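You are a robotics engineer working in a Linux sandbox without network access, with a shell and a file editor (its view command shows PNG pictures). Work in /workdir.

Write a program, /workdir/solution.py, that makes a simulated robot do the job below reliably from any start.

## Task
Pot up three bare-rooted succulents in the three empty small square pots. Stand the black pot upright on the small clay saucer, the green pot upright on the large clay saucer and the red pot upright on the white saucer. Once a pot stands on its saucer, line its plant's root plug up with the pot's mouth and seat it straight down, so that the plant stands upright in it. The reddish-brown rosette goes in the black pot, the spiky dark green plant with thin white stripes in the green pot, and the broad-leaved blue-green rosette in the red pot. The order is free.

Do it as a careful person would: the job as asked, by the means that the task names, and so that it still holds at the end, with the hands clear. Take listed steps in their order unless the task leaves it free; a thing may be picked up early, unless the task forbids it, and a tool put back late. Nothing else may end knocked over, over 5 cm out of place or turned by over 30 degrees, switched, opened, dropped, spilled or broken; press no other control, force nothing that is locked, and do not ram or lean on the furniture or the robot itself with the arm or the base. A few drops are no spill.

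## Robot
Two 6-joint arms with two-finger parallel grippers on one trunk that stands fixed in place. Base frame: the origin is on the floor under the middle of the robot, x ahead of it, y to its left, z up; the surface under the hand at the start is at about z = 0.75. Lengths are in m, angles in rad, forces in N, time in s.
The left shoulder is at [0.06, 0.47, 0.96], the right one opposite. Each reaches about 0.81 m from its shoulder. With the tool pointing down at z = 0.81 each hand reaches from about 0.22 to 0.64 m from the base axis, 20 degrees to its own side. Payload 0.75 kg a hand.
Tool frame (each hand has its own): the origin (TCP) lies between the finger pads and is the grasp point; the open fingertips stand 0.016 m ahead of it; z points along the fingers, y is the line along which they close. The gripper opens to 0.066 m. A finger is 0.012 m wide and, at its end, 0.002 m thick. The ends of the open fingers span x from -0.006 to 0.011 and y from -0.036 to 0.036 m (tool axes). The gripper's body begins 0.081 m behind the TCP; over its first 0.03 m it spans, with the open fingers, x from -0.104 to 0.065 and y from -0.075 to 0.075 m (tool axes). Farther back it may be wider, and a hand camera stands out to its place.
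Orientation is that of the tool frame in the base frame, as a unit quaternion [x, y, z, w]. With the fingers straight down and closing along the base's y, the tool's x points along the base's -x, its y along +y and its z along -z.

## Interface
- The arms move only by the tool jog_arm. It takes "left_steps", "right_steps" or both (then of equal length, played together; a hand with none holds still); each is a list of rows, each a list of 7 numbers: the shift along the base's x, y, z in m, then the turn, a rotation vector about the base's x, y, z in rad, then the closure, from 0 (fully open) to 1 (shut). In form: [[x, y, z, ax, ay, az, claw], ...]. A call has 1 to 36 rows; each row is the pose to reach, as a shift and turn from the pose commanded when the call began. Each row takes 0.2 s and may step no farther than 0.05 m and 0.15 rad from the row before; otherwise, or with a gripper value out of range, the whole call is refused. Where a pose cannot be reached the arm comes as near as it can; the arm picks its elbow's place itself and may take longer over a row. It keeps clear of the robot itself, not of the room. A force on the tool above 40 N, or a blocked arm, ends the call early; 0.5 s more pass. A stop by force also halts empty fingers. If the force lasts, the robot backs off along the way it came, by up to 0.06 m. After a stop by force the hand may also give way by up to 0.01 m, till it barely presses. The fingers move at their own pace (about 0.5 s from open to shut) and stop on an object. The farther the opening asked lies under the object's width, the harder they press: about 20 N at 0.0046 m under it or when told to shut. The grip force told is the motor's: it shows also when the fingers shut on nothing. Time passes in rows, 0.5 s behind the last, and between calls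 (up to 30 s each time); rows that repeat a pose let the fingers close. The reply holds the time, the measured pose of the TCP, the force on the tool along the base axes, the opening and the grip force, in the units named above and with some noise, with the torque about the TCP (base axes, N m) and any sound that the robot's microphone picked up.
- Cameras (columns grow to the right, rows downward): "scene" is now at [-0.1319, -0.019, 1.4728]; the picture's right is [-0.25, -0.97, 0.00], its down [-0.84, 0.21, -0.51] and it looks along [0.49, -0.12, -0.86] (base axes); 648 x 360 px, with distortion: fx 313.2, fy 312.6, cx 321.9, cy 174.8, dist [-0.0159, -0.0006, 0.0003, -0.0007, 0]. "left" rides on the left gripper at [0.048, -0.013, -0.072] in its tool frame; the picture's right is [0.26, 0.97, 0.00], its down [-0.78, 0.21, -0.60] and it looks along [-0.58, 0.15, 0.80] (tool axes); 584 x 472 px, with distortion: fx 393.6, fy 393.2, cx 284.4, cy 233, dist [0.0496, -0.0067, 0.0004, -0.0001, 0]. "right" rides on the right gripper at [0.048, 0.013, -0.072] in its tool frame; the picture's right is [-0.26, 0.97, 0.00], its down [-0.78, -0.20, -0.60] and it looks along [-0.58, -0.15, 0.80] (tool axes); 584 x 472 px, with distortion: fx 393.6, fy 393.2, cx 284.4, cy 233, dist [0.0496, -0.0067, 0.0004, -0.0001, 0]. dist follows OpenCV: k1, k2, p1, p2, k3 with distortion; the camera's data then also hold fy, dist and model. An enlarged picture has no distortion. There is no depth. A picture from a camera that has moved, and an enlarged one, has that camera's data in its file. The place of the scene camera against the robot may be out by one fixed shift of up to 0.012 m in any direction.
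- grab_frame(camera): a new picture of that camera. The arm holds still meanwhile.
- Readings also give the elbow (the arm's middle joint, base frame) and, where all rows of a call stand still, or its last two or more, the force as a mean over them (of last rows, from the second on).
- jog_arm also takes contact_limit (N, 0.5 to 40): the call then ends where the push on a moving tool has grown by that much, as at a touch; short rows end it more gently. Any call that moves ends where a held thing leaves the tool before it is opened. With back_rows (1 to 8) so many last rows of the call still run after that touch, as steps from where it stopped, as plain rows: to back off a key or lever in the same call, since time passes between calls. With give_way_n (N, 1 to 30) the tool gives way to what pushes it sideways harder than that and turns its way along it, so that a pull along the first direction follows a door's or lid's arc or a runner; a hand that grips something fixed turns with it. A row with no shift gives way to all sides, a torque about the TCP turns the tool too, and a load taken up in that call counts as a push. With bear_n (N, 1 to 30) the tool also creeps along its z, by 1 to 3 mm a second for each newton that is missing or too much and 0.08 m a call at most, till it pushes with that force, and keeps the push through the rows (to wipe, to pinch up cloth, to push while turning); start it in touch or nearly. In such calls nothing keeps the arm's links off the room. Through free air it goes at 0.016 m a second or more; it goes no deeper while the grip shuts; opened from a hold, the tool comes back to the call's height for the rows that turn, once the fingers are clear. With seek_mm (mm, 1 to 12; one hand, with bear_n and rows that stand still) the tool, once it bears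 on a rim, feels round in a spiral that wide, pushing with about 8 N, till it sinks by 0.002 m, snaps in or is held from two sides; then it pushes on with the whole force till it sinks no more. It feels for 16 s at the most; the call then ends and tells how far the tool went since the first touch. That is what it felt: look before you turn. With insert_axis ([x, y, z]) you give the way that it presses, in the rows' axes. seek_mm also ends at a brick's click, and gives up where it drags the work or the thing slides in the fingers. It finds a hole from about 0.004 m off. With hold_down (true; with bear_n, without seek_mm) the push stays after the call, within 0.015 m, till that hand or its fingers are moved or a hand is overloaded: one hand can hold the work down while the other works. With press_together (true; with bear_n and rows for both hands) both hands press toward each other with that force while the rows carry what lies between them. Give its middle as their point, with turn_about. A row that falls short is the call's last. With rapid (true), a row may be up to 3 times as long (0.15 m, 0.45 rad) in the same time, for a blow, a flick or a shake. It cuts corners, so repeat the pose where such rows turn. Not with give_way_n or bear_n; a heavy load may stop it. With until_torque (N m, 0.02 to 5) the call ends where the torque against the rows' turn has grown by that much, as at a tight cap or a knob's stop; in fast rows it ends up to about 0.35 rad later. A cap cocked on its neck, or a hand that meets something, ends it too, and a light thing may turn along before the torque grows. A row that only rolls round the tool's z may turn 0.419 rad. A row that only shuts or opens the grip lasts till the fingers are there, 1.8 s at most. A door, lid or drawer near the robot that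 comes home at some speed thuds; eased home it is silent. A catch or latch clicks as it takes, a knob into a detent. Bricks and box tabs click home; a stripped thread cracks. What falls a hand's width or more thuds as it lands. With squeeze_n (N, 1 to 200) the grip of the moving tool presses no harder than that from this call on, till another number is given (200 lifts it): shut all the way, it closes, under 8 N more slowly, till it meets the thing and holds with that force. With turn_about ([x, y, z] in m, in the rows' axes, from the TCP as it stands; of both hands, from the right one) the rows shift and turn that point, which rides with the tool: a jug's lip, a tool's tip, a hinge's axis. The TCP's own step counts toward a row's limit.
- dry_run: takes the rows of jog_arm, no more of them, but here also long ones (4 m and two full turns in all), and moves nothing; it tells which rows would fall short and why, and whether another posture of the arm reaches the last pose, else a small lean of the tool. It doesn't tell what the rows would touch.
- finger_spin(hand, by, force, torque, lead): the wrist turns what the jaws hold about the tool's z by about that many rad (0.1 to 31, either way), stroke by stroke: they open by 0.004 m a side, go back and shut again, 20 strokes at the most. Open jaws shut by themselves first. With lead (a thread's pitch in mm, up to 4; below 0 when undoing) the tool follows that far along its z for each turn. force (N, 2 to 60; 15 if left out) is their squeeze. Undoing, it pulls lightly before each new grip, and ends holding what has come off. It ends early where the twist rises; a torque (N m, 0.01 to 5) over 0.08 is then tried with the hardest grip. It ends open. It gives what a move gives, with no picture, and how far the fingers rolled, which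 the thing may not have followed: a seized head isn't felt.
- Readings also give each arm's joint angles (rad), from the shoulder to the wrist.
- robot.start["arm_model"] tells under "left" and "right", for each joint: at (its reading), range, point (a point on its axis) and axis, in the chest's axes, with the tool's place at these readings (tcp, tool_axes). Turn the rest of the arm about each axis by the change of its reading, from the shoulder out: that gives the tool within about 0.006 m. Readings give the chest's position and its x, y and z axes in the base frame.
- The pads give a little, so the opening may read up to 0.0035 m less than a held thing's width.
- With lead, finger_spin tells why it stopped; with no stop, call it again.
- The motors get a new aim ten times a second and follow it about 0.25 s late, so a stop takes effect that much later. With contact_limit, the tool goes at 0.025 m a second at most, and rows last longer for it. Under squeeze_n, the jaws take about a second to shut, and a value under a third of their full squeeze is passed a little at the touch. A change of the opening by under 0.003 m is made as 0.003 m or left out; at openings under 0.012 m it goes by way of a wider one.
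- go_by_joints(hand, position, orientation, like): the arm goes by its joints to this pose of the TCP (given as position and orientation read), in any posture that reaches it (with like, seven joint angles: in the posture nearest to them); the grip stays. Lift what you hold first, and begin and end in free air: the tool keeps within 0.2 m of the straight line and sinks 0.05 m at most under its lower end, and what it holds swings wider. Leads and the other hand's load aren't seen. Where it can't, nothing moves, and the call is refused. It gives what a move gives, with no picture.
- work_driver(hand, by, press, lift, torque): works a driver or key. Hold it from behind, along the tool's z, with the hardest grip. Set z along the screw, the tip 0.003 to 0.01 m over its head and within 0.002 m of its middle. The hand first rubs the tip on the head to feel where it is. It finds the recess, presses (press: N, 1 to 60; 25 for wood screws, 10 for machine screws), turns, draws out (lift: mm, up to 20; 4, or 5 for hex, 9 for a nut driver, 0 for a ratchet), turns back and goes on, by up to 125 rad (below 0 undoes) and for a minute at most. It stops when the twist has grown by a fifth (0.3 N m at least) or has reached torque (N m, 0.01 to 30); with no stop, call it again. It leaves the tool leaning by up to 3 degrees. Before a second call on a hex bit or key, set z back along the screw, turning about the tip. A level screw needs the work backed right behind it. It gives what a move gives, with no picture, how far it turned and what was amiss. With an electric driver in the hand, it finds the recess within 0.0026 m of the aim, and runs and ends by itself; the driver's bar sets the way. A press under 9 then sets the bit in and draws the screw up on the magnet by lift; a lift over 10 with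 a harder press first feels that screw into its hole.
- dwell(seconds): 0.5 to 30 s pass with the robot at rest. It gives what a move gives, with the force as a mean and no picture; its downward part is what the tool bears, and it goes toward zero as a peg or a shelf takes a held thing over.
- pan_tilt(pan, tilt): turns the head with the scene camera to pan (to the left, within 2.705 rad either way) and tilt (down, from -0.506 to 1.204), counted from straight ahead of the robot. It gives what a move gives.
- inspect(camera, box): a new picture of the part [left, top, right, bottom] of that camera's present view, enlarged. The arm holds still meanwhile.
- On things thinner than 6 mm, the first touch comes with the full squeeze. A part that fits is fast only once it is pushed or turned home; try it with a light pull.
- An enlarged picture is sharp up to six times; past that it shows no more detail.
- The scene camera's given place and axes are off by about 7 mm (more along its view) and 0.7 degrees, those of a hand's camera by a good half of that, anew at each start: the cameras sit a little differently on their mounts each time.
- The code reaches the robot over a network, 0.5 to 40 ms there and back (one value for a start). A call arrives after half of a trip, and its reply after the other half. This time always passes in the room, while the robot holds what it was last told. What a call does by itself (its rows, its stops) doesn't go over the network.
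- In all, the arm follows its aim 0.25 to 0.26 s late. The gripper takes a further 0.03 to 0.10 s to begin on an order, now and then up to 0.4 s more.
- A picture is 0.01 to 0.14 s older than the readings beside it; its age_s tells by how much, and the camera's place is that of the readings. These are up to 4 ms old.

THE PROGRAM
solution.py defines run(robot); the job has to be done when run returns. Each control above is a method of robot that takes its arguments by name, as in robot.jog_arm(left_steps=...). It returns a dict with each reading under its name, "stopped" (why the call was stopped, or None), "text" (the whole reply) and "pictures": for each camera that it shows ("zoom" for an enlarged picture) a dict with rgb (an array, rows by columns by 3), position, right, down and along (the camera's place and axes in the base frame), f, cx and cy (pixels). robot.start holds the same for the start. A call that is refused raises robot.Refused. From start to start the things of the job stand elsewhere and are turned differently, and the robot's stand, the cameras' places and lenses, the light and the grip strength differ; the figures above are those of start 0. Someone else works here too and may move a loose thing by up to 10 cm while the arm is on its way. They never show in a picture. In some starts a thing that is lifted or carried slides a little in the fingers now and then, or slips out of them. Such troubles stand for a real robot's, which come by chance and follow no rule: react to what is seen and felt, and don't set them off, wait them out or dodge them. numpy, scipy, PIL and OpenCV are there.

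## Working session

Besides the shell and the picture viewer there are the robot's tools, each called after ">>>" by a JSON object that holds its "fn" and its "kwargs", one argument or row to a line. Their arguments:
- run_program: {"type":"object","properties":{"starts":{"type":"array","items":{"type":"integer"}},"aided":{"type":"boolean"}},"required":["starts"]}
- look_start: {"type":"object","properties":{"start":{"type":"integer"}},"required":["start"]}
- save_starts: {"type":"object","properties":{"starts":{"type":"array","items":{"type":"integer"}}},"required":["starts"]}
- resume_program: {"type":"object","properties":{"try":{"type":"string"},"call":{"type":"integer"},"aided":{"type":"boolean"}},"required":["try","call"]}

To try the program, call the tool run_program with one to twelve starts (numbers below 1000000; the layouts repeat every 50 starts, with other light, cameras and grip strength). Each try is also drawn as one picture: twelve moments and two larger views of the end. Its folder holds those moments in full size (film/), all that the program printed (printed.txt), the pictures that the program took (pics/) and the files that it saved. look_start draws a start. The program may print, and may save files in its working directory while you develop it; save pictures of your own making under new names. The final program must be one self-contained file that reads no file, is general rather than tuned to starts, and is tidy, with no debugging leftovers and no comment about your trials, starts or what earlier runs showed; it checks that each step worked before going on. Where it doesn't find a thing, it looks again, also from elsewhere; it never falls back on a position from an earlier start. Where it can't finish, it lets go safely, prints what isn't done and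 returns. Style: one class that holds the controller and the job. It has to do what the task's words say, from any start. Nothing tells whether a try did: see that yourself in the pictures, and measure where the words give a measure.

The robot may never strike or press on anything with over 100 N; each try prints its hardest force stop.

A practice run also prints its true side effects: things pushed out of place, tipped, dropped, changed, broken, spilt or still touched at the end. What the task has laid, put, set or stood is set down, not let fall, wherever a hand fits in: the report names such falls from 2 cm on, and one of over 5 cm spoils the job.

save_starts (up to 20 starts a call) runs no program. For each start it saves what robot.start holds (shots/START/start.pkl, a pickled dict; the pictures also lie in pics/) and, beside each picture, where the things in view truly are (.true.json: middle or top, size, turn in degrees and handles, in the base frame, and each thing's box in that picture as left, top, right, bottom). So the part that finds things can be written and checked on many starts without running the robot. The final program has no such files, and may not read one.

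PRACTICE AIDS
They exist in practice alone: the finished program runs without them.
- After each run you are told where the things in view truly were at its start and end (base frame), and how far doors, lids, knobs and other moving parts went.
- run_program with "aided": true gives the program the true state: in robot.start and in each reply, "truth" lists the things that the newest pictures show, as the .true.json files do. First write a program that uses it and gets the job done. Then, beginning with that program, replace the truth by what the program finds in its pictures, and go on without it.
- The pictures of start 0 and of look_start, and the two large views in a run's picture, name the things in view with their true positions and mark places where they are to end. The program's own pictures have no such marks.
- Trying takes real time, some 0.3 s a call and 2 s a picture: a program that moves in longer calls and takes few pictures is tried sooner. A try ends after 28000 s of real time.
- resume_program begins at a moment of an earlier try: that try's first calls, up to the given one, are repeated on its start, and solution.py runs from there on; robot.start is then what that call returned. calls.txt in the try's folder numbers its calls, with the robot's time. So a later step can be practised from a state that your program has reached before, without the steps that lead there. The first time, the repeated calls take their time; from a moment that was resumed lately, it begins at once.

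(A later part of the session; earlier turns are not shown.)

```bash
cd /workdir && wc -l src/*.py dev/*.py && cat src/a_head.py src/b_shapes.py
```

```text
   134 src/a_head.py
    79 src/b1_leaves.py
    37 src/b2_sets.py
    73 src/b_shapes.py
   105 src/c_vision.py
   535 src/d_class.py
    23 dev/align.py
    47 dev/arm.py
    34 dev/armfit.py
     7 dev/build.py
    72 dev/calib.py
    49 dev/carve.py
    20 dev/cols.py
  1029 dev/core.py
    50 dev/crops.py
    21 dev/crops2.py
    33 dev/ctl.py
    27 dev/ctl2.py
    60 dev/devlib.py
    20 dev/e1.py
    25 dev/e2.py
    14 dev/e3.py
    13 dev/e4.py
    18 dev/e5.py
    14 dev/e6.py
     4 dev/ed.py
    51 dev/fing.py
    23 dev/fview.py
    66 dev/hooks.py
    10 dev/kin.py
    13 dev/lay.py
    85 dev/leaffit.py
    38 dev/leaffit2.py
    19 dev/lg.py
    15 dev/mk.py
    26 dev/plugfit.py
    17 dev/prune.py
    20 dev/replay.py
    32 dev/snap.py
    45 dev/snaptest.py
    24 dev/table.py
    31 dev/tints.py
    15 dev/tr.py
    45 dev/truthfit.py
    33 dev/views.py
    68 dev/vis.py
    29 dev/x1.py
    12 dev/x2.py
     4 dev/x3.py
     4 dev/x4.py
    54 dev/x5.py
    27 dev/x6.py
  3349 total
"""Pot up three succulents: each pot onto its saucer, then each plant into its pot.

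Every thing is known by its shape.  Its outline is matched in the pictures, and one Kalman
filter keeps the poses of the things together with the errors of the cameras and of the arms'
readings, so that each picture corrects all that the next move depends on.

Lengths are in m and angles in rad, but the shapes are written in mm.  A pose is a 4 x 4
matrix; a twist is a shift followed by a rotation vector.
"""
from itertools import product
from types import SimpleNamespace

import cv2
import numpy as np
from scipy import ndimage
from scipy.spatial import ConvexHull
from scipy.spatial.transform import Rotation

MM = 0.001
TABLE = 0.75
UP = np.array([0.0, 0.0, 1.0])
SIDES = {"left": 1, "right": -1}
JOINTS = [0, 1, 3, 4, 5, 6]  # the entries of a joint reading that belong to real joints


# ---------------------------------------------------------------------------- geometry

def turn(vector):
    return cv2.Rodrigues(np.asarray(vector, float))[0]


def frame(position, axes=np.eye(3)):
    pose = np.eye(4)
    pose[:3, :3], pose[:3, 3] = axes, position
    return pose


def inverse(pose):
    return frame(-pose[:3, 3] @ pose[:3, :3], pose[:3, :3].T)


def carry(pose, points):
    return points @ pose[:3, :3].T + pose[:3, 3]


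def nudge(pose, twist):
    return frame(pose[:3, 3] + twist[:3], turn(twist[3:]) @ pose[:3, :3])


def shifted(pose, shift):
    return frame(pose[:3, 3] + shift, pose[:3, :3])


def between(start, end):
    """The twist that takes one pose to another."""
    rotation = Rotation.from_matrix(end[:3, :3] @ start[:3, :3].T).as_rotvec()
    return np.r_[end[:3, 3] - start[:3, 3], rotation]


def wrap(angle, period=2 * np.pi):
    return (angle + period / 2) % period - period / 2


def heading(pose):
    """How far a thing, or the line along which a tool closes, is turned about the vertical."""
    return np.arctan2(-pose[0, 1], pose[1, 1])


def lean(pose):
    return np.arccos(np.clip(pose[2, 2], -1, 1))


def pointing(yaw, pitch=0.0):
    """The axes of a tool that points down, leant forward by pitch and then turned by yaw."""
    return turn(yaw * UP) @ turn([0, np.pi - pitch, 0])


def backed(pose, back, aside=0.0, under=0.0):
    """A tool's pose drawn back along its fingers, and shifted along its y and its x."""
    return pose @ frame([under, aside, -back])


def kinematics(links, angles):
    """The tool's pose at these joint angles, and the twist that each joint gives it."""
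    pose, points, axes = np.eye(4), [], []
    for point, axis, angle in zip(links.points, links.axes, angles - links.zero):
        points.append(carry(pose, point))
        axes.append(pose[:3, :3] @ axis)
        rotation = turn(axis * angle)
        pose = pose @ frame(point - rotation @ point, rotation)
    pose = pose @ links.tool
    return pose, np.hstack([np.cross(axes, pose[:3, 3] - points), axes]).T


def joint_angles(links, goal, angles):
    """The joint angles near the given ones that bring the tool closest to a pose."""
    for _ in range(30):
        pose, jacobian = kinematics(links, angles)
        error = between(pose, goal)
        if np.abs(error).max() < 2e-5:
            break
        step = np.linalg.solve(jacobian.T @ jacobian + 2e-5 * np.eye(6), jacobian.T @ error)
        angles = angles + step / max(1, np.abs(step).max() / 0.35)
    return angles


def bearing(links, pose):
    """The direction from an arm's shoulder to a pose."""
    x, y = pose[:2, 3] - links.points[0, :2]
    return np.arctan2(y, x)


def line(links, start, goal, step):
    """The tool's poses along a straight line, eased at both ends.  The tool turns the way
    round that keeps the wrist off its stop."""
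    yaws = [bearing(links, pose) + wrap(heading(pose) - bearing(links, pose))
            for pose in (start, goal)]
    spin = np.r_[0, 0, 0, (yaws[1] - yaws[0]) * UP]
    rest = between(nudge(start, spin), goal)
    count = max(np.linalg.norm(rest[:3]) / step, (abs(spin[5]) + np.linalg.norm(rest[3:])) / 0.1)
    shares = (1 - np.cos(np.linspace(0, np.pi, int(count * np.pi / 2) + 3)[1:])) / 2
    return [nudge(nudge(start, share * spin), share * rest) for share in shares]


def strain(links, goal):
    """How awkward a pose is for an arm; it grows fast towards the end of a joint's range."""
    angles = joint_angles(links, goal, links.zero)
    if np.abs(between(kinematics(links, angles)[0], goal)).max() > MM:
        return np.inf
    _, shoulder, elbow, twist, wrist, roll = wrap(angles)
    margins = np.array([elbow - 0.75, 2.9 - elbow, shoulder + 1.7, 1.2 - shoulder, wrist - 0.2,
                        2.1 - wrist, 1.7 - abs(twist), 3.0 - abs(roll)])
    return np.inf if margins.min() < 0 else np.exp(-margins / 0.15).sum() + 0.02 * abs(roll)

# ------------------------------------------------------------------------------ shapes

def circle(radius, height):
    angle = np.linspace(0, 2 * np.pi, 48, endpoint=False)
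    return np.c_[radius * np.cos(angle), radius * np.sin(angle), np.full(48, height)]


def square(half, corner, height):
    """A level square with rounded corners."""
    angle = np.linspace(0, np.pi / 2, 4)
    arc = np.c_[np.c_[np.cos(angle), np.sin(angle)] * corner + half - corner, np.full(4, height)]
    return np.vstack([arc @ turn(k * np.pi / 2 * UP).T for k in range(4)])


def solid(*rings):
    """One convex part through the given rings of points."""
    return np.vstack(rings)[None] * MM


def finger_parts(opening):
    """The two wedge-shaped fingers, in the tool frame."""
    wedge = np.array([[5, 0, 16], [5, 1.3, 16], [19, 0, -55], [20, 29.8, -55]]) * MM
    wedge = np.vstack([wedge, wedge * [-1, 1, 1]]) + [0, opening / 2, 0]
    return np.array([wedge, wedge * [1, -1, 1]])


def block(xs, ys, zs):
    return np.array(list(product(xs, ys, zs))) * MM


def gap(parts, points):
    """About the least distance of some points from convex parts; negative inside of one."""
    planes = [ConvexHull(part).equations for part in parts]
    return min((points @ plane[:, :3].T + plane[:, 3]).max(axis=1).min() for plane in planes)


def grips(pitches, *sides):
    """Poses of the tool in a thing's frame at several leans, each with its cost.  A side has its
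    number of quarter turns, the point midway between the fingertips, and its cost."""
    return [(backed(frame(np.multiply(tips, MM), pointing(side * np.pi / 2, pitch)), FINGERTIP),
             cost + pitch ** 2) for pitch in pitches for side, tips, cost in sides]


OPEN = 66 * MM
FINGERTIP = 16 * MM
PALM = np.array([block((-32, 32), (-75, 75), (-115, -81)),
                 block((-20, 20), (-63, 63), (-81, -55)),
                 block((32, 65), (-27, 27), (-95, -68)),
                 block((-104, -32), (-25, 25), (-130, -81)),
                 block((-35, 35), (-35, 35), (-230, -115))])
POT_HEIGHT = 57.5 * MM
POT_FLOOR = 3 * MM
PLUG_HEIGHT = 45.5 * MM
POT = solid(square(20.6, 6.6, 0), square(25.5, 7.1, 57.5))
MOUTH = solid(square(24.3, 6, 57.5))
PLUG = solid(square(19, 8, 0), square(21.9, 8, 45.5))
SMALL_SAUCER = solid(circle(43.3, 0), circle(50.2, 18.4), circle(48.9, 20))
LARGE_SAUCER = solid(circle(65.2, 0), circle(75.1, 25.8), circle(74.3, 28))
WHITE_SAUCER = solid(circle(55, 0), circle(90, 18.3))

# Weights on log red, green and blue; their sum rises by about 1 from the table to the thing.
BLACK = np.array([-6.5, -3.5, 7.5])
GREEN = np.array([-4.0, 6.3, -1.8])
RED = np.array([3.0, -2.8, 0.5])
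CLAY = np.array([4.0, -3.7, 1.3])
WHITE = np.array([0.3, 0.8, 0.7])
RUST = np.array([6.0, -1.0, -4.5])
LEAF = np.array([-4.5, 5.2, 0.5])
SOIL = np.array([-9.0, 4.5, 2.0])
GREY = np.array([-1.6, -4.5, 4.8])
SHADE = np.array([-1.3, -0.4, -0.2])
```

```bash
cd /workdir && cat src/b2_sets.py && head -c 2500 src/b1_leaves.py && echo ... && cat src/c_vision.py
```

```text
PITCHES = (0.05, 0.25, 0.45, 0.6)
POT_GRIPS = grips(PITCHES, *[(side, (0, 0, 40), 0) for side in range(4)])
# The open fingers have to pass between the leaves, which allows a plant only some grips.
HOUSELEEK_GRIPS = grips(PITCHES, (0, (2, -2.5, 40), 0.5), (1, (2, -2, 40), 0.1),
                        (2, (2, -2, 40), 0.1), (3, (2, 0, 40), 0))
HAWORTHIA_GRIPS = grips(PITCHES[2:], (0, (-3, -3.5, 39), 0.3), (1, (0, -4, 39), 0),
                        (2, (3, -4, 39), 0.3), (3, (0, 3, 39), 0))
ECHEVERIA_GRIPS = grips(PITCHES, (0, (0, -4.5, 41), 0), (2, (2, -3, 41), 0.2))
# Each thing: its name, its tint, its hue, and its shape and floor or its leaves and grips.  The hue
# is by how much log red/green, log green/blue and log brightness differ from the table's.
SETS = [
    (("white saucer", WHITE, (-0.24, -0.2, 1.1), WHITE_SAUCER, 4 * MM),
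     ("red pot", RED, (0.82, 0.19, -0.1)),
     ("blue-green rosette", LEAF, (-0.34, 0.04, 0.1), ECHEVERIA, ECHEVERIA_GRIPS)),
    (("large clay saucer", CLAY, (0.18, 0.05, 0.55), LARGE_SAUCER, 8 * MM),
     ("green pot", GREEN, (-0.49, 0.12, -0.3)),
     ("spiky plant", LEAF, (-0.32, 0.04, -0.1), HAWORTHIA, HAWORTHIA_GRIPS)),
    (("small clay saucer", CLAY, (0.25, 0.11, 0.5), SMALL_SAUCER, 8 * MM),
     ("black pot", BLACK, (-0.11, -0.15, -0.8)),
     ("reddish rosette", RUST, (0.13, 0.16, -0.3), HOUSELEEK, HOUSELEEK_GRIPS)),
]
HUES = np.array([[1, -1, 0], [0, 1, -1], [1 / 3, 1 / 3, 1 / 3]]).T
CELL = 4 * MM
AREA = np.moveaxis(np.mgrid[0.2:0.63:CELL, -0.6:0.6:CELL, TABLE:1][..., 0], 0, -1)
JITTER = np.array([1, 1, 1, 2, 2, 2]) * 0.0004
DRIFT = np.array([0.003, 0.005, 0.005, 0.008, 0.008, 0.008])
SHIFT = np.array([0.001, 0.001, 0.0003, 0.005, 0.005, 0.02])
SLIDE = np.array([0.0007, 0.0007, 0.0007, 0.015, 0.015, 0.015])
ASKEW = np.array([0.014, 0.014, 0.018, 0.05, 0.035, 0.035])
SCATTER = np.vstack([np.zeros(6), np.random.default_rng(0).normal(size=(700, 6))])
MIN_FIT, SURE_FIT, MIN_SEEN = 0.45, 0.62, 20
SQUEEZE = 20


class Setback(Exception):
    """A step did not go as it should."""

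def leaves(profile, table):
    """A convex part for each leaf.  A leaf has a base, a tip, half its width and thickness, its
    roll in degrees and its sag; the profile gives its girth at three places along it."""
    parts, angle = [], np.arange(6)[:, None] * np.pi / 3
    for leaf in np.array(table.split(), float).reshape(-1, 10):
        base, tip, (width, thickness, roll, sag) = leaf[:3], leaf[3:6], leaf[6:]
        along = (tip - base) / np.linalg.norm(tip - base)
        across = turn(along * np.radians(roll)) @ np.cross(UP, along) / np.hypot(*along[:2])
        face = np.cross(along, across)
        ring = np.cos(angle) * across * width + np.sin(angle) * face * thickness
        parts.append(np.vstack([base, tip] + [
            base + (tip - base) * at - face * sag * 4 * at * (1 - at) + ring * girth
            for at, girth in profile]))
    return np.array(parts) * MM


HOUSELEEK = leaves([(0.25, 0.75), (0.55, 1), (0.8, 0.8)], """
     -2.8  -0.5  62.0  29.0 -10.9  64.2   5.9   3.4   -4   3.4
      1.0  -5.1  59.8   9.3 -27.6  67.7   6.0   3.7   -6   0.5
     -0.5  -1.9  60.8  13.7  24.9  68.0   5.9   3.7    2   2.9
      3.0   0.4  59.9  26.1   4.4  68.9   5.2   3.3    8   1.4
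      0.5  -0.6  61.7  -7.1 -30.6  69.0   6.2   3.5   -7   3.0
     -0.7  -2.3  61.6 -11.6  26.8  70.2   6.3   3.1    7   3.4
     -0.4  -0.9  61.0 -24.9 -10.9  71.0   6.3   3.5    0   1.9
      3.9  -4.3  61.6  20.8 -17.1  72.9   5.9   3.7    1   0.9
     -0.3   6.0  60.5  -1.2  23.8  73.1   5.4   2.3   -3   1.5
     -3.9  -4.6  66.0 -12.2 -20.1  73.2   6.7   2.8  -14   2.5
     -4.2   4.6  64.1 -20.7  12.6  73.9   6.8   3.2   -7   1.2
      4.6   3.2  60.8  19.3  16.2  74.9   5.0   3.0    0   1.1
      5.5  -1.8  67.6  21.5  -3.1  76.2   4.5   2.0   -8   2.0
     -4.0   1.0  61.2 -24.0  -1.7  76.6   5.8   3.0  -14   0.9
      3.7   5.3  72.4   6.8  17.5  78.1   7.0   1.1  -15   1.8
      5.3   2.8  72.7  18.5   6.3  79.7   5.9   1.8    0   2.6
     -5.0   3.9  86.0   4.7 -10.3  83.0   6.9   1.2    6  -1.3
      4.1  -3.9  78.6   4.6 -13.6  84.1   6.5   2.4    9   5.3
""")
HAWORTHIA = leaves([(0.15, 1), (0.45, 0.85), (0.75, 0.5)], """
      0.8   3.0  49.1  -0.5  -5.2  61.2   4.5   3.0  -10   4.2
     -2.3  -3.0  58.2 -17.9 -21.1  76.2   4.7   1.6   -3   2.4
      3.4  -5.5  55.7  -2.4  20.9  80.1   5.0   2.1   -8   3.2
      2.5   4.0  59.4  31.0  -0.4  92.0   2.5   2.9  -11   0.8
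     -2.7   5.2  98.0  -8.6 -19.8  94.0   5.0   2.9    8   6.0
     -3.4  -6.4  66.6 -23.8...
# ---------------------------------------------------------------------------- pictures

def prepare(camera, picture):
    """A picture as an undistorted view of log colours; NaN marks what is not seen."""
    matrix = np.array([[picture["f"], 0, picture["cx"]],
                       [0, picture.get("fy", picture["f"]), picture["cy"]], [0, 0, 1]])
    colour = np.log(cv2.GaussianBlur(picture["rgb"].astype(np.float32), (0, 0), 0.8) + 12)
    distortion = np.asarray(picture.get("dist", np.zeros(5)), float)
    source, _ = cv2.initUndistortRectifyMap(matrix, distortion, None, matrix,
                                            colour.shape[1::-1], cv2.CV_32FC2)
    axes = np.column_stack([picture["right"], picture["down"], picture["along"]])
    return SimpleNamespace(camera=camera, matrix=matrix, colour=sample(colour, source),
                           pose=frame(picture["position"], Rotation.from_matrix(axes).as_matrix()))


def sample(image, pixels):
    """The image's values at any array of pixel positions."""
    flat = pixels.reshape(-1, 2).astype(np.float32)
    rows = np.resize(flat, (len(flat) // 1024 + 1, 1024, 2))
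    values = cv2.remap(image, rows, None, cv2.INTER_LINEAR, borderValue=(np.nan,) * 3)
    return values.reshape(-1, *image.shape[2:])[:len(flat)].reshape(
        *pixels.shape[:-1], *image.shape[2:])


def project(view, points):
    """The pixels of points given in the camera's frame."""
    return points @ view.matrix[:2].T / np.maximum(points[..., 2:], 0.01)


def paint(image, view, parts, value=1):
    """Fill the convex parts, given in the camera's frame, in an image."""
    for pixels in project(view, parts[parts[..., 2].max(axis=1) > 0.02]):
        cv2.fillConvexPoly(image, cv2.convexHull(np.int32(pixels * 16)), value, shift=4)


def outline(view, thing, pose, spacing=2.5 * MM):
    """Points of a thing, in its own frame, that lie on its outline when it stands at this pose
    in the camera's frame; with the inward step of 1 mm in pixels, and the tint of each."""
    mask = np.zeros(view.colour.shape[:2], np.float32)
    found = []
    for tint, parts in thing.layers:
        placed = carry(pose, parts)
        paint(mask, view, placed)
        pixels = project(view, placed).astype(np.float32)
        hulls = [cv2.convexHull(part, returnPoints=False).ravel() + k * len(part)
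                 for k, part in enumerate(pixels)]
        first, second = np.concatenate(hulls), np.concatenate([np.roll(h, -1) for h in hulls])
        corners, pixels = parts.reshape(-1, 3), pixels.reshape(-1, 2)
        sides = corners[second] - corners[first]
        ends = np.r_[0, np.cumsum(np.linalg.norm(sides, axis=1))]
        way = np.interp(np.arange(spacing / 2, ends[-1], spacing), ends, np.arange(len(ends)))
        side = way.astype(int)
        points = corners[first[side]] + sides[side] * (way - side)[:, None]
        along = (pixels[second] - pixels[first])[side]
        seen = carry(pose, points)
        scale = view.matrix[0, 0] * MM / np.maximum(seen[:, 2:], 0.02)
        inward = along[:, ::-1] * [-1, 1] / (np.linalg.norm(along, axis=1)[:, None] + 1e-9)
        beside = project(view, seen) - inward * np.maximum(1.2 * scale, 2)
        keep = ~(sample(mask, beside) > 0.5) & (points[:, 2] > view.hidden_below)
        behind = np.nan_to_num(sample(view.backdrop, beside)) * bool(thing.support or thing.held_by)
        tints = np.where(behind.any(axis=1)[:, None] & (tint is not SHADE), -behind, tint)
        found.append((points[keep], (inward * scale)[keep], tints[keep]))
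    return [np.concatenate(column) for column in zip(*found)]


def contrast(colour, pixels, inward, tints, gap):
    """How much more of the tint there is inside than outside, gap mm to either side."""
    step = inward * np.maximum(gap, 1 / np.linalg.norm(inward, axis=-1, keepdims=True))
    return ((sample(colour, pixels + step) - sample(colour, pixels - step)) * tints).sum(axis=-1)


def find_edges(colour, pixels, inward, tints, reach):
    """For each outline point, the mm inward to the clearest edge within reach, and its contrast."""
    offsets = np.linspace(-reach, reach, 25)
    lines = pixels + offsets[:, None, None] * inward
    profile = np.mean([contrast(colour, lines + k * inward[:, ::-1] * [-1, 1], inward, tints, 0.6)
                       for k in (-0.7, 0, 0.7)], axis=0)
    hidden = np.isnan(profile[8:17]).any(axis=0)
    profile = np.nan_to_num(profile)
    best = np.argmax(profile * np.exp(-0.5 * (offsets[:, None] / reach) ** 2), axis=0).clip(1, 23)
    before, peak, after = (profile[best + k, np.arange(len(best))] for k in (-1, 0, 1))
    fine = np.clip((after - before) / np.maximum(2 * (2 * peak - before - after), 1e-6), -1, 1)
    return offsets[best] + fine * reach / 12, np.where(hidden, np.nan, peak)


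def search(view, thing, pose, spread, widths=(1.2, 0.5, 0.2)):
    """Try ever closer scatters of poses round a thing's pose, as far as that is uncertain.  Gives
    the one at which its outline fits best, and how well.  All is in the camera's frame."""
    variances, axes = np.linalg.eigh(spread)
    root, best, score, found = axes * np.sqrt(np.abs(variances)), np.zeros(6), -np.inf, pose
    for width in widths:
        points, inward, tints = outline(view, thing, found, 4 * MM)
        if not len(points):
            break
        draws = best + width * SCATTER
        twists, lever = ((draws - best) @ root.T)[:, None], points @ found[:3, :3].T
        moves = twists[..., :3] + np.cross(twists[..., 3:], lever)
        pixels = project(view, found[:3, 3] + lever + moves)
        gap = max(1.0, 0.3 * np.std(moves[..., :2]) / MM)
        values = contrast(view.colour, pixels, inward, tints, gap).clip(-0.5, 1)
        scores = np.nansum(values, axis=1) / (np.isfinite(values).sum(axis=1) + 15)
        scores -= 0.008 * np.sum(draws ** 2, axis=1)
        score, best = scores.max(), draws[scores.argmax()]
        found = nudge(pose, root @ best)
    return found, score
```

```bash
cd /workdir && cat src/d_class.py
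```

```text
class Potter:
    """The controller of both arms, what is known of the scene, and the job."""

    def __init__(self, robot):
        self.robot = robot
        self.state, self.covariance = np.zeros(0), np.zeros((0, 0))
        self.errors = {"scene": self.unknowns([0.009] * 3 + [0.012] * 3)}
        self.arms = {hand: self.new_arm(hand) for hand in SIDES}
        saucers, pots, plants = zip(*(self.new_set(*entry) for entry in SETS))
        self.things, self.jobs = saucers + pots + plants, pots + plants
        self.overview, self.failed = None, []
        self.read(robot.start)

    def unknowns(self, spread):
        """Add unknowns with this uncertainty to the filter; gives their indices."""
        first = len(self.state)
        self.state = np.r_[self.state, np.zeros(len(spread))]
        self.covariance = np.pad(self.covariance, (0, len(spread)))
        indices = np.arange(first, len(self.state))
        self.loosen(indices, spread)
        return indices

    def loosen(self, indices, spread):
        self.covariance[indices, indices] += np.square(spread)

    def new_arm(self, hand):
        model, chest = self.robot.start["arm_model"][hand], self.robot.start["chest position"]
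        axes = np.array(model["axis"])[JOINTS]
        links = SimpleNamespace(
            points=np.array(model["point"])[JOINTS] + chest, zero=np.array(model["at"])[JOINTS],
            axes=axes / np.linalg.norm(axes, axis=1)[:, None],
            tool=frame(np.add(model["tcp"], chest),
                       Rotation.from_matrix(np.transpose(model["tool_axes"])).as_matrix()))
        self.errors[hand] = self.unknowns([0.004] * 3 + [0.006] * 3)
        arm = SimpleNamespace(name=hand, links=links, angles=links.zero, slack=np.zeros(6),
                              claw=0.0, opening=OPEN, load=None,
                              errors=self.unknowns(ASKEW))
        arm.mount = inverse(links.tool) @ prepare(hand, self.robot.start["pictures"][hand]).pose
        arm.fingers = self.new_thing("fingers", [(GREY, finger_parts(OPEN))], held_by=arm)
        return arm

    def new_thing(self, name, layers, **more):
        """A thing has layers of convex parts, front to back, and looks the same after a turn by
        its period.  Its pose is its base, in the frame of the tool that holds it or else of the
        robot, changed by its unknowns.  It belongs on the floor of its support."""
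        points = np.vstack([parts.reshape(-1, 3) for _, parts in layers])
        thing = SimpleNamespace(
            name=name, layers=layers, middle=points.mean(axis=0), top=points[:, 2].max(),
            points=np.vstack([points, (points + np.roll(points, 1, axis=0)) / 2]),
            radius=np.hypot(*points[:, :2].T).max(), period=0, support=None, held_by=None,
            base=np.eye(4), known=False, errors=self.unknowns(np.zeros(6)))
        vars(thing).update(more)
        return thing

    def new_set(self, saucer, pot, plant):
        name, tint, hue, shape, floor = saucer
        saucer = self.new_thing(name, [(tint, shape)], hue=hue, floor=floor)
        name, tint, hue = pot
        pot = self.new_thing(name, [(SHADE, MOUTH), (tint, POT)], hue=hue, floor=POT_FLOOR,
                             period=np.pi / 2, support=saucer, grips=POT_GRIPS)
        name, tint, hue, foliage, holds = plant
        plant = self.new_thing(name, [(tint, foliage), (SOIL, PLUG)], hue=hue,
                               period=2 * np.pi, support=pot, grips=holds)
        saucer.kin = pot.kin = plant.kin = saucer.name
        return saucer, pot, plant

    # ---------------------------------------------------------------------- what is known

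    def tool(self, arm, state=None):
        state = self.state if state is None else state
        return kinematics(arm.links, arm.angles + state[arm.errors])[0]

    def pose(self, thing, state=None):
        state = self.state if state is None else state
        pose = nudge(thing.base, state[thing.errors])
        return self.tool(thing.held_by, state) @ pose if thing.held_by else pose

    def eye(self, view, state=None):
        """The true pose of the camera that took a view."""
        state = self.state if state is None else state
        pose = nudge(view.pose, state[self.errors[view.camera]])
        return self.tool(self.arms[view.camera], state) @ pose if view.camera in SIDES else pose

    def distance(self, view, thing):
        return np.linalg.norm(carry(self.pose(thing), thing.middle) - self.eye(view)[:3, 3])

    def seat(self, thing):
        """Where a thing belongs, turned as its support is."""
        support = self.pose(thing.support)
        return frame(support[:3, 3] + thing.support.floor * UP, turn(heading(support) * UP))

    def in_place(self, thing):
        """Whether a thing stands upright where it belongs, and so does its support."""
        if not (thing.known and thing.support):
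            return thing.known
        x, y, z = self.pose(thing)[:3, 3] - self.seat(thing)[:3, 3]
        return (self.in_place(thing.support) and np.hypot(x, y) < 0.012 and z < 0.007
                and lean(self.pose(thing)) < 0.15)

    def hidden_below(self, thing):
        """The height in a thing's frame below which its outline is of no use: the part of a
        plug that is in its pot, or the roots of the fingers."""
        if thing.name == "fingers":
            return -0.02
        if thing.support and thing.support.support and thing.support.known:
            x, y, z = self.pose(thing)[:3, 3] - self.pose(thing.support)[:3, 3]
            if np.hypot(x, y) < 0.02:
                return POT_HEIGHT - z
        return -1.0

    def assume(self, thing, pose, spread, held_by=None):
        """Forget what was known of a thing's pose and start again from this one."""
        thing.base = inverse(self.tool(held_by)) @ pose if held_by else pose
        thing.held_by, thing.known = held_by, True
        self.state[thing.errors] = 0
        self.covariance[thing.errors] = self.covariance[:, thing.errors] = 0
        self.loosen(thing.errors, spread)

    def linearise(self, view, thing, state):
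        """A thing's pose in the camera's frame, the unknowns on which that depends, and the
        twist that each of them gives it."""
        arms = {arm.name: arm.errors for arm in (self.arms.get(view.camera), thing.held_by) if arm}
        indices = np.concatenate([self.errors[view.camera], thing.errors, *arms.values()])
        states = np.vstack([state, state + 1e-5 * np.eye(len(state))[indices]])
        pose, *others = [inverse(self.eye(view, s)) @ self.pose(thing, s) for s in states]
        return pose, indices, np.array([between(pose, other) for other in others]).T / 1e-5

    # ---------------------------------------------------------------------------- seeing

    def picture(self, camera, box=None):
        if box is None:
            reply = self.robot.grab_frame(camera=camera)
        else:
            reply = self.robot.inspect(camera=camera, box=[int(edge) for edge in box])
        view = prepare(camera, reply["pictures"][camera if box is None else "zoom"])
        if camera in SIDES:
            view.pose = self.arms[camera].mount
            self.loosen(self.arms[camera].errors, JITTER)
        return view

    def close_up(self, thing):
        """An enlarged view of the scene camera round the place where a thing should be."""
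        view = self.overview
        middle = carry(inverse(self.eye(view)) @ self.pose(thing), thing.middle * 0.8)
        size = np.array(view.colour.shape[1::-1])
        half = size / size[1] * (thing.radius + 0.045) * view.matrix[0, 0] / middle[2]
        centre = np.clip(project(view, middle), half, size - half)
        return self.picture("scene", np.r_[centre - half, centre + half])

    def surroundings(self, view, thing):
        """The view as it bears on one thing: without what the hands and nearer things cover,
        and with a backdrop that holds the tint of the saucers that lie behind it."""
        to_camera = inverse(self.eye(view))
        mask = np.zeros(view.colour.shape[:2], np.uint8)
        backdrop = np.zeros_like(view.colour)
        for arm in self.arms.values():
            if thing is not arm.fingers:
                paint(mask, view, carry(to_camera @ self.tool(arm), finger_parts(arm.opening)))
            if arm.name != view.camera:
                paint(mask, view, carry(to_camera @ self.tool(arm), PALM))
        for other in self.things:
            if other is thing or not other.known:
                continue
            nearer = self.distance(view, other) < self.distance(view, thing)
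            hides = other.held_by or other.support and nearer
            for tint, parts in other.layers:
                if parts[..., 2].max() > self.hidden_below(other):
                    parts = carry(to_camera @ self.pose(other), parts)
                    if hides:
                        paint(mask, view, parts)
                    else:
                        paint(backdrop, view, parts, tint * (other.support is None))
        mask = cv2.dilate(mask, np.ones((9, 9) if view.camera in SIDES else (3, 3), np.uint8))
        colour = np.where(mask[..., None] > 0, np.float32(np.nan), view.colour)
        return SimpleNamespace(matrix=view.matrix, colour=colour, backdrop=backdrop,
                               hidden_below=self.hidden_below(thing))

    def match(self, view, thing, doubt=0):
        """Fit a thing's outline to a view, with some doubt added to the filter's covariance.
        Gives the filter after that, the number of outline points in sight and the share of them
        that lie on an edge."""
        covariance = self.covariance + doubt
        result = SimpleNamespace(state=self.state, covariance=covariance, seen=0, fit=0.0)
        middle = carry(inverse(self.eye(view)) @ self.pose(thing), thing.middle)
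        size = np.array(view.colour.shape[1::-1])
        margin = thing.radius * view.matrix[0, 0] / max(middle[2], 0.03)
        if middle[2] < 0.03 or np.any(np.abs(project(view, middle) - size / 2) > size / 2 + margin):
            return result
        pose, indices, twists = self.linearise(view, thing, self.state)
        scene, prior = self.surroundings(view, thing), covariance[np.ix_(indices, indices)]
        start, _ = search(scene, thing, pose, twists @ prior @ twists.T)
        state = self.state
        for reach in (5, 3.5, 2.5, 2):
            pose, indices, twists = self.linearise(view, thing, state)
            start = pose if reach < 5 else start
            points, inward, tints = outline(scene, thing, start)
            pixels = project(view, carry(start, points))
            offsets, strength = find_edges(scene.colour, pixels, inward, tints, reach)
            result.seen, good = int(np.isfinite(strength).sum()), strength > 0.15
            if good.sum() < 12:
                return result
            edges, inward = (pixels + offsets[:, None] * inward)[good], inward[good]
            points, normals = points[good], inward / np.sum(inward ** 2, axis=1)[:, None]

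            def misses(at):
                return np.sum((project(view, carry(at, points)) - edges) * normals, axis=1)

            miss = misses(pose)
            slopes = np.array([misses(nudge(pose, twist)) - miss for twist in 1e-5 * np.eye(6)])
            slopes = slopes.T / 1e-5 @ twists
            miss -= slopes @ (state - self.state)[indices]
            trust = np.minimum(strength[good] / 0.6, 1) / (0.8 + 0.8 / np.sum(inward ** 2, axis=1))
            left = offsets[good]
            for _ in range(4):
                weights = trust / (1 + (2 * left / reach) ** 2) ** 2
                information = slopes.T @ (slopes * weights[:, None])
                gain = covariance[:, indices] @ np.linalg.inv(
                    np.eye(len(indices)) + information @ prior)
                change = -gain @ slopes.T @ (weights * miss)
                left = miss + slopes @ change[indices]
            state = self.state + change
        covariance = covariance - gain @ information @ covariance[indices]
        result.state, result.covariance = state, (covariance + covariance.T) / 2
        result.fit = np.sum(np.minimum(strength[good] / 0.4, 1) * (np.abs(left) < 1)) / result.seen
        return result

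    def track(self, view, thing, doubt=None):
        """Update the filter from a thing's outline, if it is seen about where it should be.  A
        doubt is taken up only where it explains the view clearly better."""
        result = self.match(view, thing)
        if doubt is not None:
            other = self.match(view, thing, doubt)
            if other.fit * other.seen > 1.05 * result.fit * result.seen + 3:
                result = other
        if result.fit < MIN_FIT or result.seen < MIN_SEEN:
            return False
        self.state, self.covariance = result.state, result.covariance
        return True

    def doubt(self, arm, thing):
        """The covariance of a mishap: a held thing has slid and swung between the fingertips; or
        else the thing has shifted, and the arm is not as it was thought to be."""
        root = np.zeros((len(self.state), 12))
        if thing.held_by:
            lever, across = thing.base[:3, 3] - [0, 0, FINGERTIP], np.array([0, 1, 0])
            root[thing.errors, :6] = np.diag(2 * SLIDE)
            root[thing.errors, 6] = 0.12 * np.r_[np.cross(across, lever), across]
            root[thing.errors[:3], 7] = 0.005 * thing.base[:3, 2]
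        else:
            root[thing.errors, :6], root[arm.errors, 6:] = np.diag(3 * SHIFT), np.diag(0.3 * ASKEW)
        return root @ root.T

    def watch(self, arm, thing, *others):
        """Look with a hand's camera at all that is near, and insist on seeing one thing.  That and
        some others may have shifted a little.  Gives the names of all that were seen."""
        view = self.picture(arm.name)
        self.track(view, arm.fingers)
        for item in (thing, *others):
            self.loosen(item.errors, SLIDE if item.held_by else SHIFT)
        near = sorted((self.distance(view, item), k) for k, item in enumerate(self.things)
                      if item.known and item is not thing)
        seen = [self.things[k].name for distance, k in near
                if distance < 0.3 and self.track(view, self.things[k])]
        if not self.track(view, thing, self.doubt(arm, thing)):
            raise Setback(f"the {thing.name} is not where it should be")
        return seen

    # --------------------------------------------------------------------------- finding

    def spots(self, view, thing):
        """Free places on the table where a view shows a patch of a thing's hue, clearest first."""
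        pixels = project(view, carry(inverse(self.eye(view)), AREA + thing.middle[2] * UP))
        hues = sample(view.colour, pixels) @ HUES
        if np.isnan(hues).all():
            return []
        misses = hues - np.nanmedian(hues, axis=(0, 1)) - thing.hue
        misses /= [0.05 + 0.2 * abs(thing.hue[0]), 0.06, 0.5]
        patch = np.nan_to_num(np.exp(-0.5 * np.sum(misses ** 2, axis=-1)))
        inner, outer = (ndimage.gaussian_filter(patch, share * thing.radius / CELL)
                        for share in (0.45, 1.2))
        score = inner - 0.7 * outer
        peaks = (score == ndimage.maximum_filter(score, 9)) & (score > 0.03)
        taken = [self.pose(other)[:3, 3] for other in self.things
                 if other.known and other.kin != thing.kin]
        return [spot for spot in AREA[peaks][np.argsort(-score[peaks])]
                if all(np.hypot(*(spot - place)[:2]) > 0.035 for place in taken)][:7]

    def find(self, view, thing):
        """Find a thing about where it was, or else wherever a view shows its hue."""
        def detail():
            return self.close_up(thing) if view.camera == "scene" else view

        if thing.known:
            pose, near = self.pose(thing), detail()
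            for spread in ([2, 2, 1, 20, 20, 50], [6, 6, 6, 150, 150, 200]):
                self.assume(thing, pose, np.multiply(spread, MM) * ([1] * 6 if thing.period else [1, 1, 0, 0, 0, 0]))
                if self.track(near, thing):
                    return True
        wide = 0.006 + thing.radius / 5
        spread, tries = [wide, wide, 0.0003, 0.002, 0.002, thing.period], []
        for spot in self.spots(view, thing):
            self.assume(thing, frame(spot), spread)
            near = detail()
            result = self.match(near, thing)
            within = self.pose(thing, result.state)[0, 3] < AREA[..., 0].max()
            tries.append((result.fit * (result.seen >= MIN_SEEN and within), spot, near))
            if tries[-1][0] > SURE_FIT:
                break
        fit, spot, near = max(tries, key=lambda entry: entry[0], default=(0, None, None))
        if fit:
            self.assume(thing, frame(spot), spread)
        thing.known = bool(fit) and self.track(near, thing)
        return thing.known

    def survey(self, handled=()):
        """Take the arms out of the way and bring all things up to date.  Those just handled, and
        those that the overview does not show where they were, get a closer look."""
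        for arm in self.arms.values():
            self.park(arm)
        if self.overview is None:
            self.read(self.robot.pan_tilt(pan=0.0, tilt=0.93))
        self.overview = self.picture("scene")
        for thing in self.things:
            if (thing.name in handled or not thing.known
                    or self.match(self.overview, thing).fit < MIN_FIT):
                self.find(self.overview, thing)

    # ---------------------------------------------------------------------------- moving

    def read(self, reply):
        """Take over the readings of a reply."""
        for hand, arm in self.arms.items():
            axes = Rotation.from_quat(reply[hand + "_orientation"]).as_matrix()
            angles = joint_angles(arm.links, frame(reply[hand + "_position"], axes),
                                  np.array(reply[hand + "_joint angles"])[JOINTS])
            moved, arm.angles = angles - arm.angles, angles
            play, _ = self.friction(arm, angles)
            arm.slack = np.clip(arm.slack - moved, -play, play)
            self.loosen(arm.errors, DRIFT * np.sqrt(np.abs(moved).max()))
            arm.opening = reply[hand + "_gripper_width"]
            arm.fingers.layers = [(GREY, finger_parts(arm.opening))]

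    @staticmethod
    def friction(arm, angles):
        """How far each joint trails its command, and how far it sags below it.  At the shoulder
        both grow with the arm's reach."""
        reach = np.linalg.norm(kinematics(arm.links, angles)[0][:2, 3] - arm.links.points[0, :2])
        return (np.array([0.002, 0.007 + 0.029 * reach, 0.006, 0.0015, 0.003, 0.002]),
                np.array([0, 0.05 * reach, 0, 0, 0, 0]))

    def jog(self, arm, rows, **options):
        steps = [[*map(float, row), arm.claw] for row in rows]
        reply = self.robot.jog_arm(**{arm.name + "_steps": steps}, **options)
        self.read(reply)
        if reply["stopped"]:
            arm.slack = np.zeros(6)
            raise Setback(f"the {arm.name} arm was stopped: {reply['stopped']}")

    def move(self, arm, goal, step=0.028):
        """Go in a straight line to a pose, with the slack of each joint taken up on the way."""
        offsets = self.state[arm.errors]
        path = [arm.angles + offsets] * 2
        for pose in line(arm.links, self.tool(arm), goal, step):
            path.append(joint_angles(arm.links, pose, path[-1]))
        path = np.array(path + path[-1:]) - offsets
        aims, slacks = [arm.angles + arm.slack], [arm.slack]
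        for k, angles in enumerate(path):
            ahead = path[min(k + 3, len(path) - 1)] - path[max(k - 1, 0)]
            change = np.sign(ahead) * self.friction(arm, angles)[0] - slacks[-1]
            slacks.append(slacks[-1] + np.clip(change, -0.025, 0.025) * (np.abs(ahead) > 0.0008))
            aims.append(angles + slacks[-1])
        poses = [kinematics(arm.links, aim - self.friction(arm, aim)[1])[0] for aim in aims]
        for first in range(0, len(poses) - 1, 30):
            last = min(first + 30, len(poses) - 1)
            arm.slack = arm.slack + aims[last] - aims[first]
            self.jog(arm, [between(poses[first], pose) for pose in poses[first + 1:last + 1]])
            arm.slack += 0.7 * (slacks[last] - arm.slack)

    def settle(self, arm, goal, tolerance=1.5 * MM):
        """Go slowly to a pose and correct what is left."""
        for _ in range(4):
            self.move(arm, goal, 0.012)
            if np.linalg.norm(between(self.tool(arm), goal)[:3]) < tolerance:
                break

    def room(self, poses, load=None, but=()):
        """The least distance from the things of a gripper at these poses, with a load (points in
        the tool's frame) if any."""
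        points = [carry(self.pose(thing), thing.points) for thing in self.things
                  if thing.known and not thing.held_by and thing.name not in but]
        if not points:
            return np.inf
        parts = [*finger_parts(OPEN), *PALM] + ([] if load is None else [load])
        return gap(parts, np.vstack([carry(inverse(pose), np.vstack(points)) for pose in poses]))

    def travel(self, arm, goal):
        """Go up, across and down to a pose, no higher than it takes to clear the things."""
        start = self.tool(arm)
        load = arm.load and carry(inverse(start) @ self.pose(arm.load), arm.load.points)
        for height in np.arange(min(start[2, 3], goal[2, 3]), TABLE + 0.3, 0.01):
            ends = [shifted(pose, UP * max(height - pose[2, 3], 0)) for pose in (start, goal)]
            if self.room(line(arm.links, *ends, 0.03), load) > 0.02:
                break
        for last, pose in zip((start, *ends), (*ends, goal)):
            if not np.allclose(last, pose):
                self.move(arm, pose)

    def park(self, arm):
        side = SIDES[arm.name]
        goal = frame([0.33, 0.44 * side, 1.03], pointing(-0.1 * side))
        if np.abs(between(self.tool(arm), goal)).max() > 0.1:
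            self.travel(arm, goal)

    def grip(self, arm, claw):
        arm.claw = claw
        self.jog(arm, np.zeros((8 if claw else 4, 6)), squeeze_n=SQUEEZE)

    # --------------------------------------------------------------------------- the job

    def plan(self, thing):
        """The best way to take a thing to its seat: the arm, the grip, and the turn at the seat."""
        plans = [SimpleNamespace(cost=np.inf)]
        but = (thing.name, thing.support.name)
        for arm, (number, (grip, cost)) in product(self.arms.values(), enumerate(thing.grips)):
            pick, seat = self.pose(thing) @ grip, self.seat(thing)
            spin = bearing(arm.links, seat) - heading(seat @ grip)
            if thing.support.period:
                spin -= wrap(spin, thing.support.period)
            place = seat @ frame([0, 0, 0], turn(spin * UP)) @ grip
            poses = [pick, backed(pick, 0.11, under=0.03), place, shifted(place, 0.07 * UP)]
            cost = cost + sum(strain(arm.links, pose) for pose in poses)
            if cost < np.inf:
                room = self.room([pick, backed(pick, 0.03), backed(pick, 0.06), place], but=but)
                key = (thing.name, arm.name, number)
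                cost += 3 * np.exp(-room / 0.006) + 0.3 * self.failed.count(key)
                plans.append(SimpleNamespace(cost=cost, arm=arm, thing=thing, grip=grip, spin=spin,
                                             key=key, origin=self.pose(thing)))
        return min(plans, key=lambda plan: plan.cost)

    def pick(self, plan):
        arm, thing = plan.arm, plan.thing
        clear = thing.top - plan.grip[2, 3] + FINGERTIP + 0.012
        self.travel(arm, backed(self.pose(thing) @ plan.grip, clear + 0.04, under=0.03))
        for back in (clear, clear - 0.008, 0):
            self.watch(arm, thing)
            self.settle(arm, backed(self.pose(thing) @ plan.grip, back))
        self.watch(arm, thing)
        self.grip(arm, 1.0)
        if not 0.036 < arm.opening < 0.054:
            raise Setback(f"the fingers did not close on the {thing.name}")
        self.assume(thing, self.pose(thing), [0.002, 0.002, 0.001, 0.03, 0.03, 0.03], arm)
        arm.load = thing
        self.move(arm, shifted(self.tool(arm), 0.015 * UP), 0.012)
        self.watch(arm, thing)

    def over(self, arm, site, height):
        """The tool's pose that holds its load upright this high over a site."""
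        return shifted(site, height * UP) @ inverse(self.pose(arm.load)) @ self.tool(arm)

    def release(self, arm, site):
        """Open the hand, with the load taken to stand at a site, and draw it back."""
        thing, pose = arm.load, self.pose(arm.load)
        self.grip(arm, 0.0)
        arm.load = None
        self.assume(thing, frame([*pose[:2, 3], site[2, 3]], turn(heading(pose) * UP)), SLIDE)
        self.move(arm, backed(self.tool(arm), thing.top - 0.02), 0.012)

    def place(self, plan):
        arm, thing, support = plan.arm, plan.thing, plan.thing.support

        def goal(height):
            return self.over(arm, self.seat(thing) @ frame([0, 0, 0], turn(plan.spin * UP)), height)

        rim = support.top - support.floor
        beside = (inverse(goal(0)) @ self.tool(arm))[1, 3]
        self.travel(arm, backed(goal(rim + 0.025), 0, aside=np.copysign(0.06, beside)))
        seen = self.watch(arm, thing, support)
        self.travel(arm, goal(rim + 0.015))
        seen += self.watch(arm, thing, support)
        view = self.close_up(support)
        seen += [item.name for item in (support.support, support, thing)
                 if item and self.track(view, item)]
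        if support.name not in seen:
            raise Setback(f"the {support.name} is not where it was")
        self.settle(arm, goal(rim + 0.006))
        self.watch(arm, thing, support)
        if support.support:
            self.settle(arm, goal(rim - 0.008))
            self.watch(arm, thing, support)
            tips = carry(goal(0), finger_parts(arm.opening))[..., 2].min()
            end = max(self.seat(thing)[2, 3] + rim - 1.5 * MM - tips, 0)
        else:
            end = -MM
        self.move(arm, goal(end + 0.006), 0.008)
        self.move(arm, goal(end), 0.008)
        self.release(arm, self.seat(thing))

    def back_out(self, plan):
        """After a setback: put back what the hand still holds, or else open it and draw it back."""
        arm = plan.arm
        if arm.load and arm.opening > 0.036:
            self.travel(arm, self.over(arm, plan.origin, 0.02))
            self.settle(arm, self.over(arm, plan.origin, 0))
            self.release(arm, plan.origin)
        else:
            self.grip(arm, 0.0)
            if arm.load:
                self.assume(arm.load, frame([*self.pose(arm.load)[:2, 3], TABLE], turn(heading(self.pose(arm.load)) * UP)), SLIDE)
            arm.load = None
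            self.move(arm, backed(self.tool(arm), 0.07))

    def work(self):
        self.survey()
        for _ in range(12):
            ready = [thing for thing in self.jobs
                     if thing.known and self.in_place(thing.support) and not self.in_place(thing)]
            plan = min(map(self.plan, ready), key=lambda plan: plan.cost, default=None)
            if plan is None or plan.cost == np.inf:
                break
            try:
                self.pick(plan)
                self.place(plan)
            except Setback as setback:
                print(setback)
                self.failed.append(plan.key)
                self.back_out(plan)
            self.survey((plan.thing.name, plan.thing.support.name))
        for thing in self.jobs:
            if not self.in_place(thing):
                print(f"Not done: the {thing.name}")


def run(robot):
    Potter(robot).work()
```

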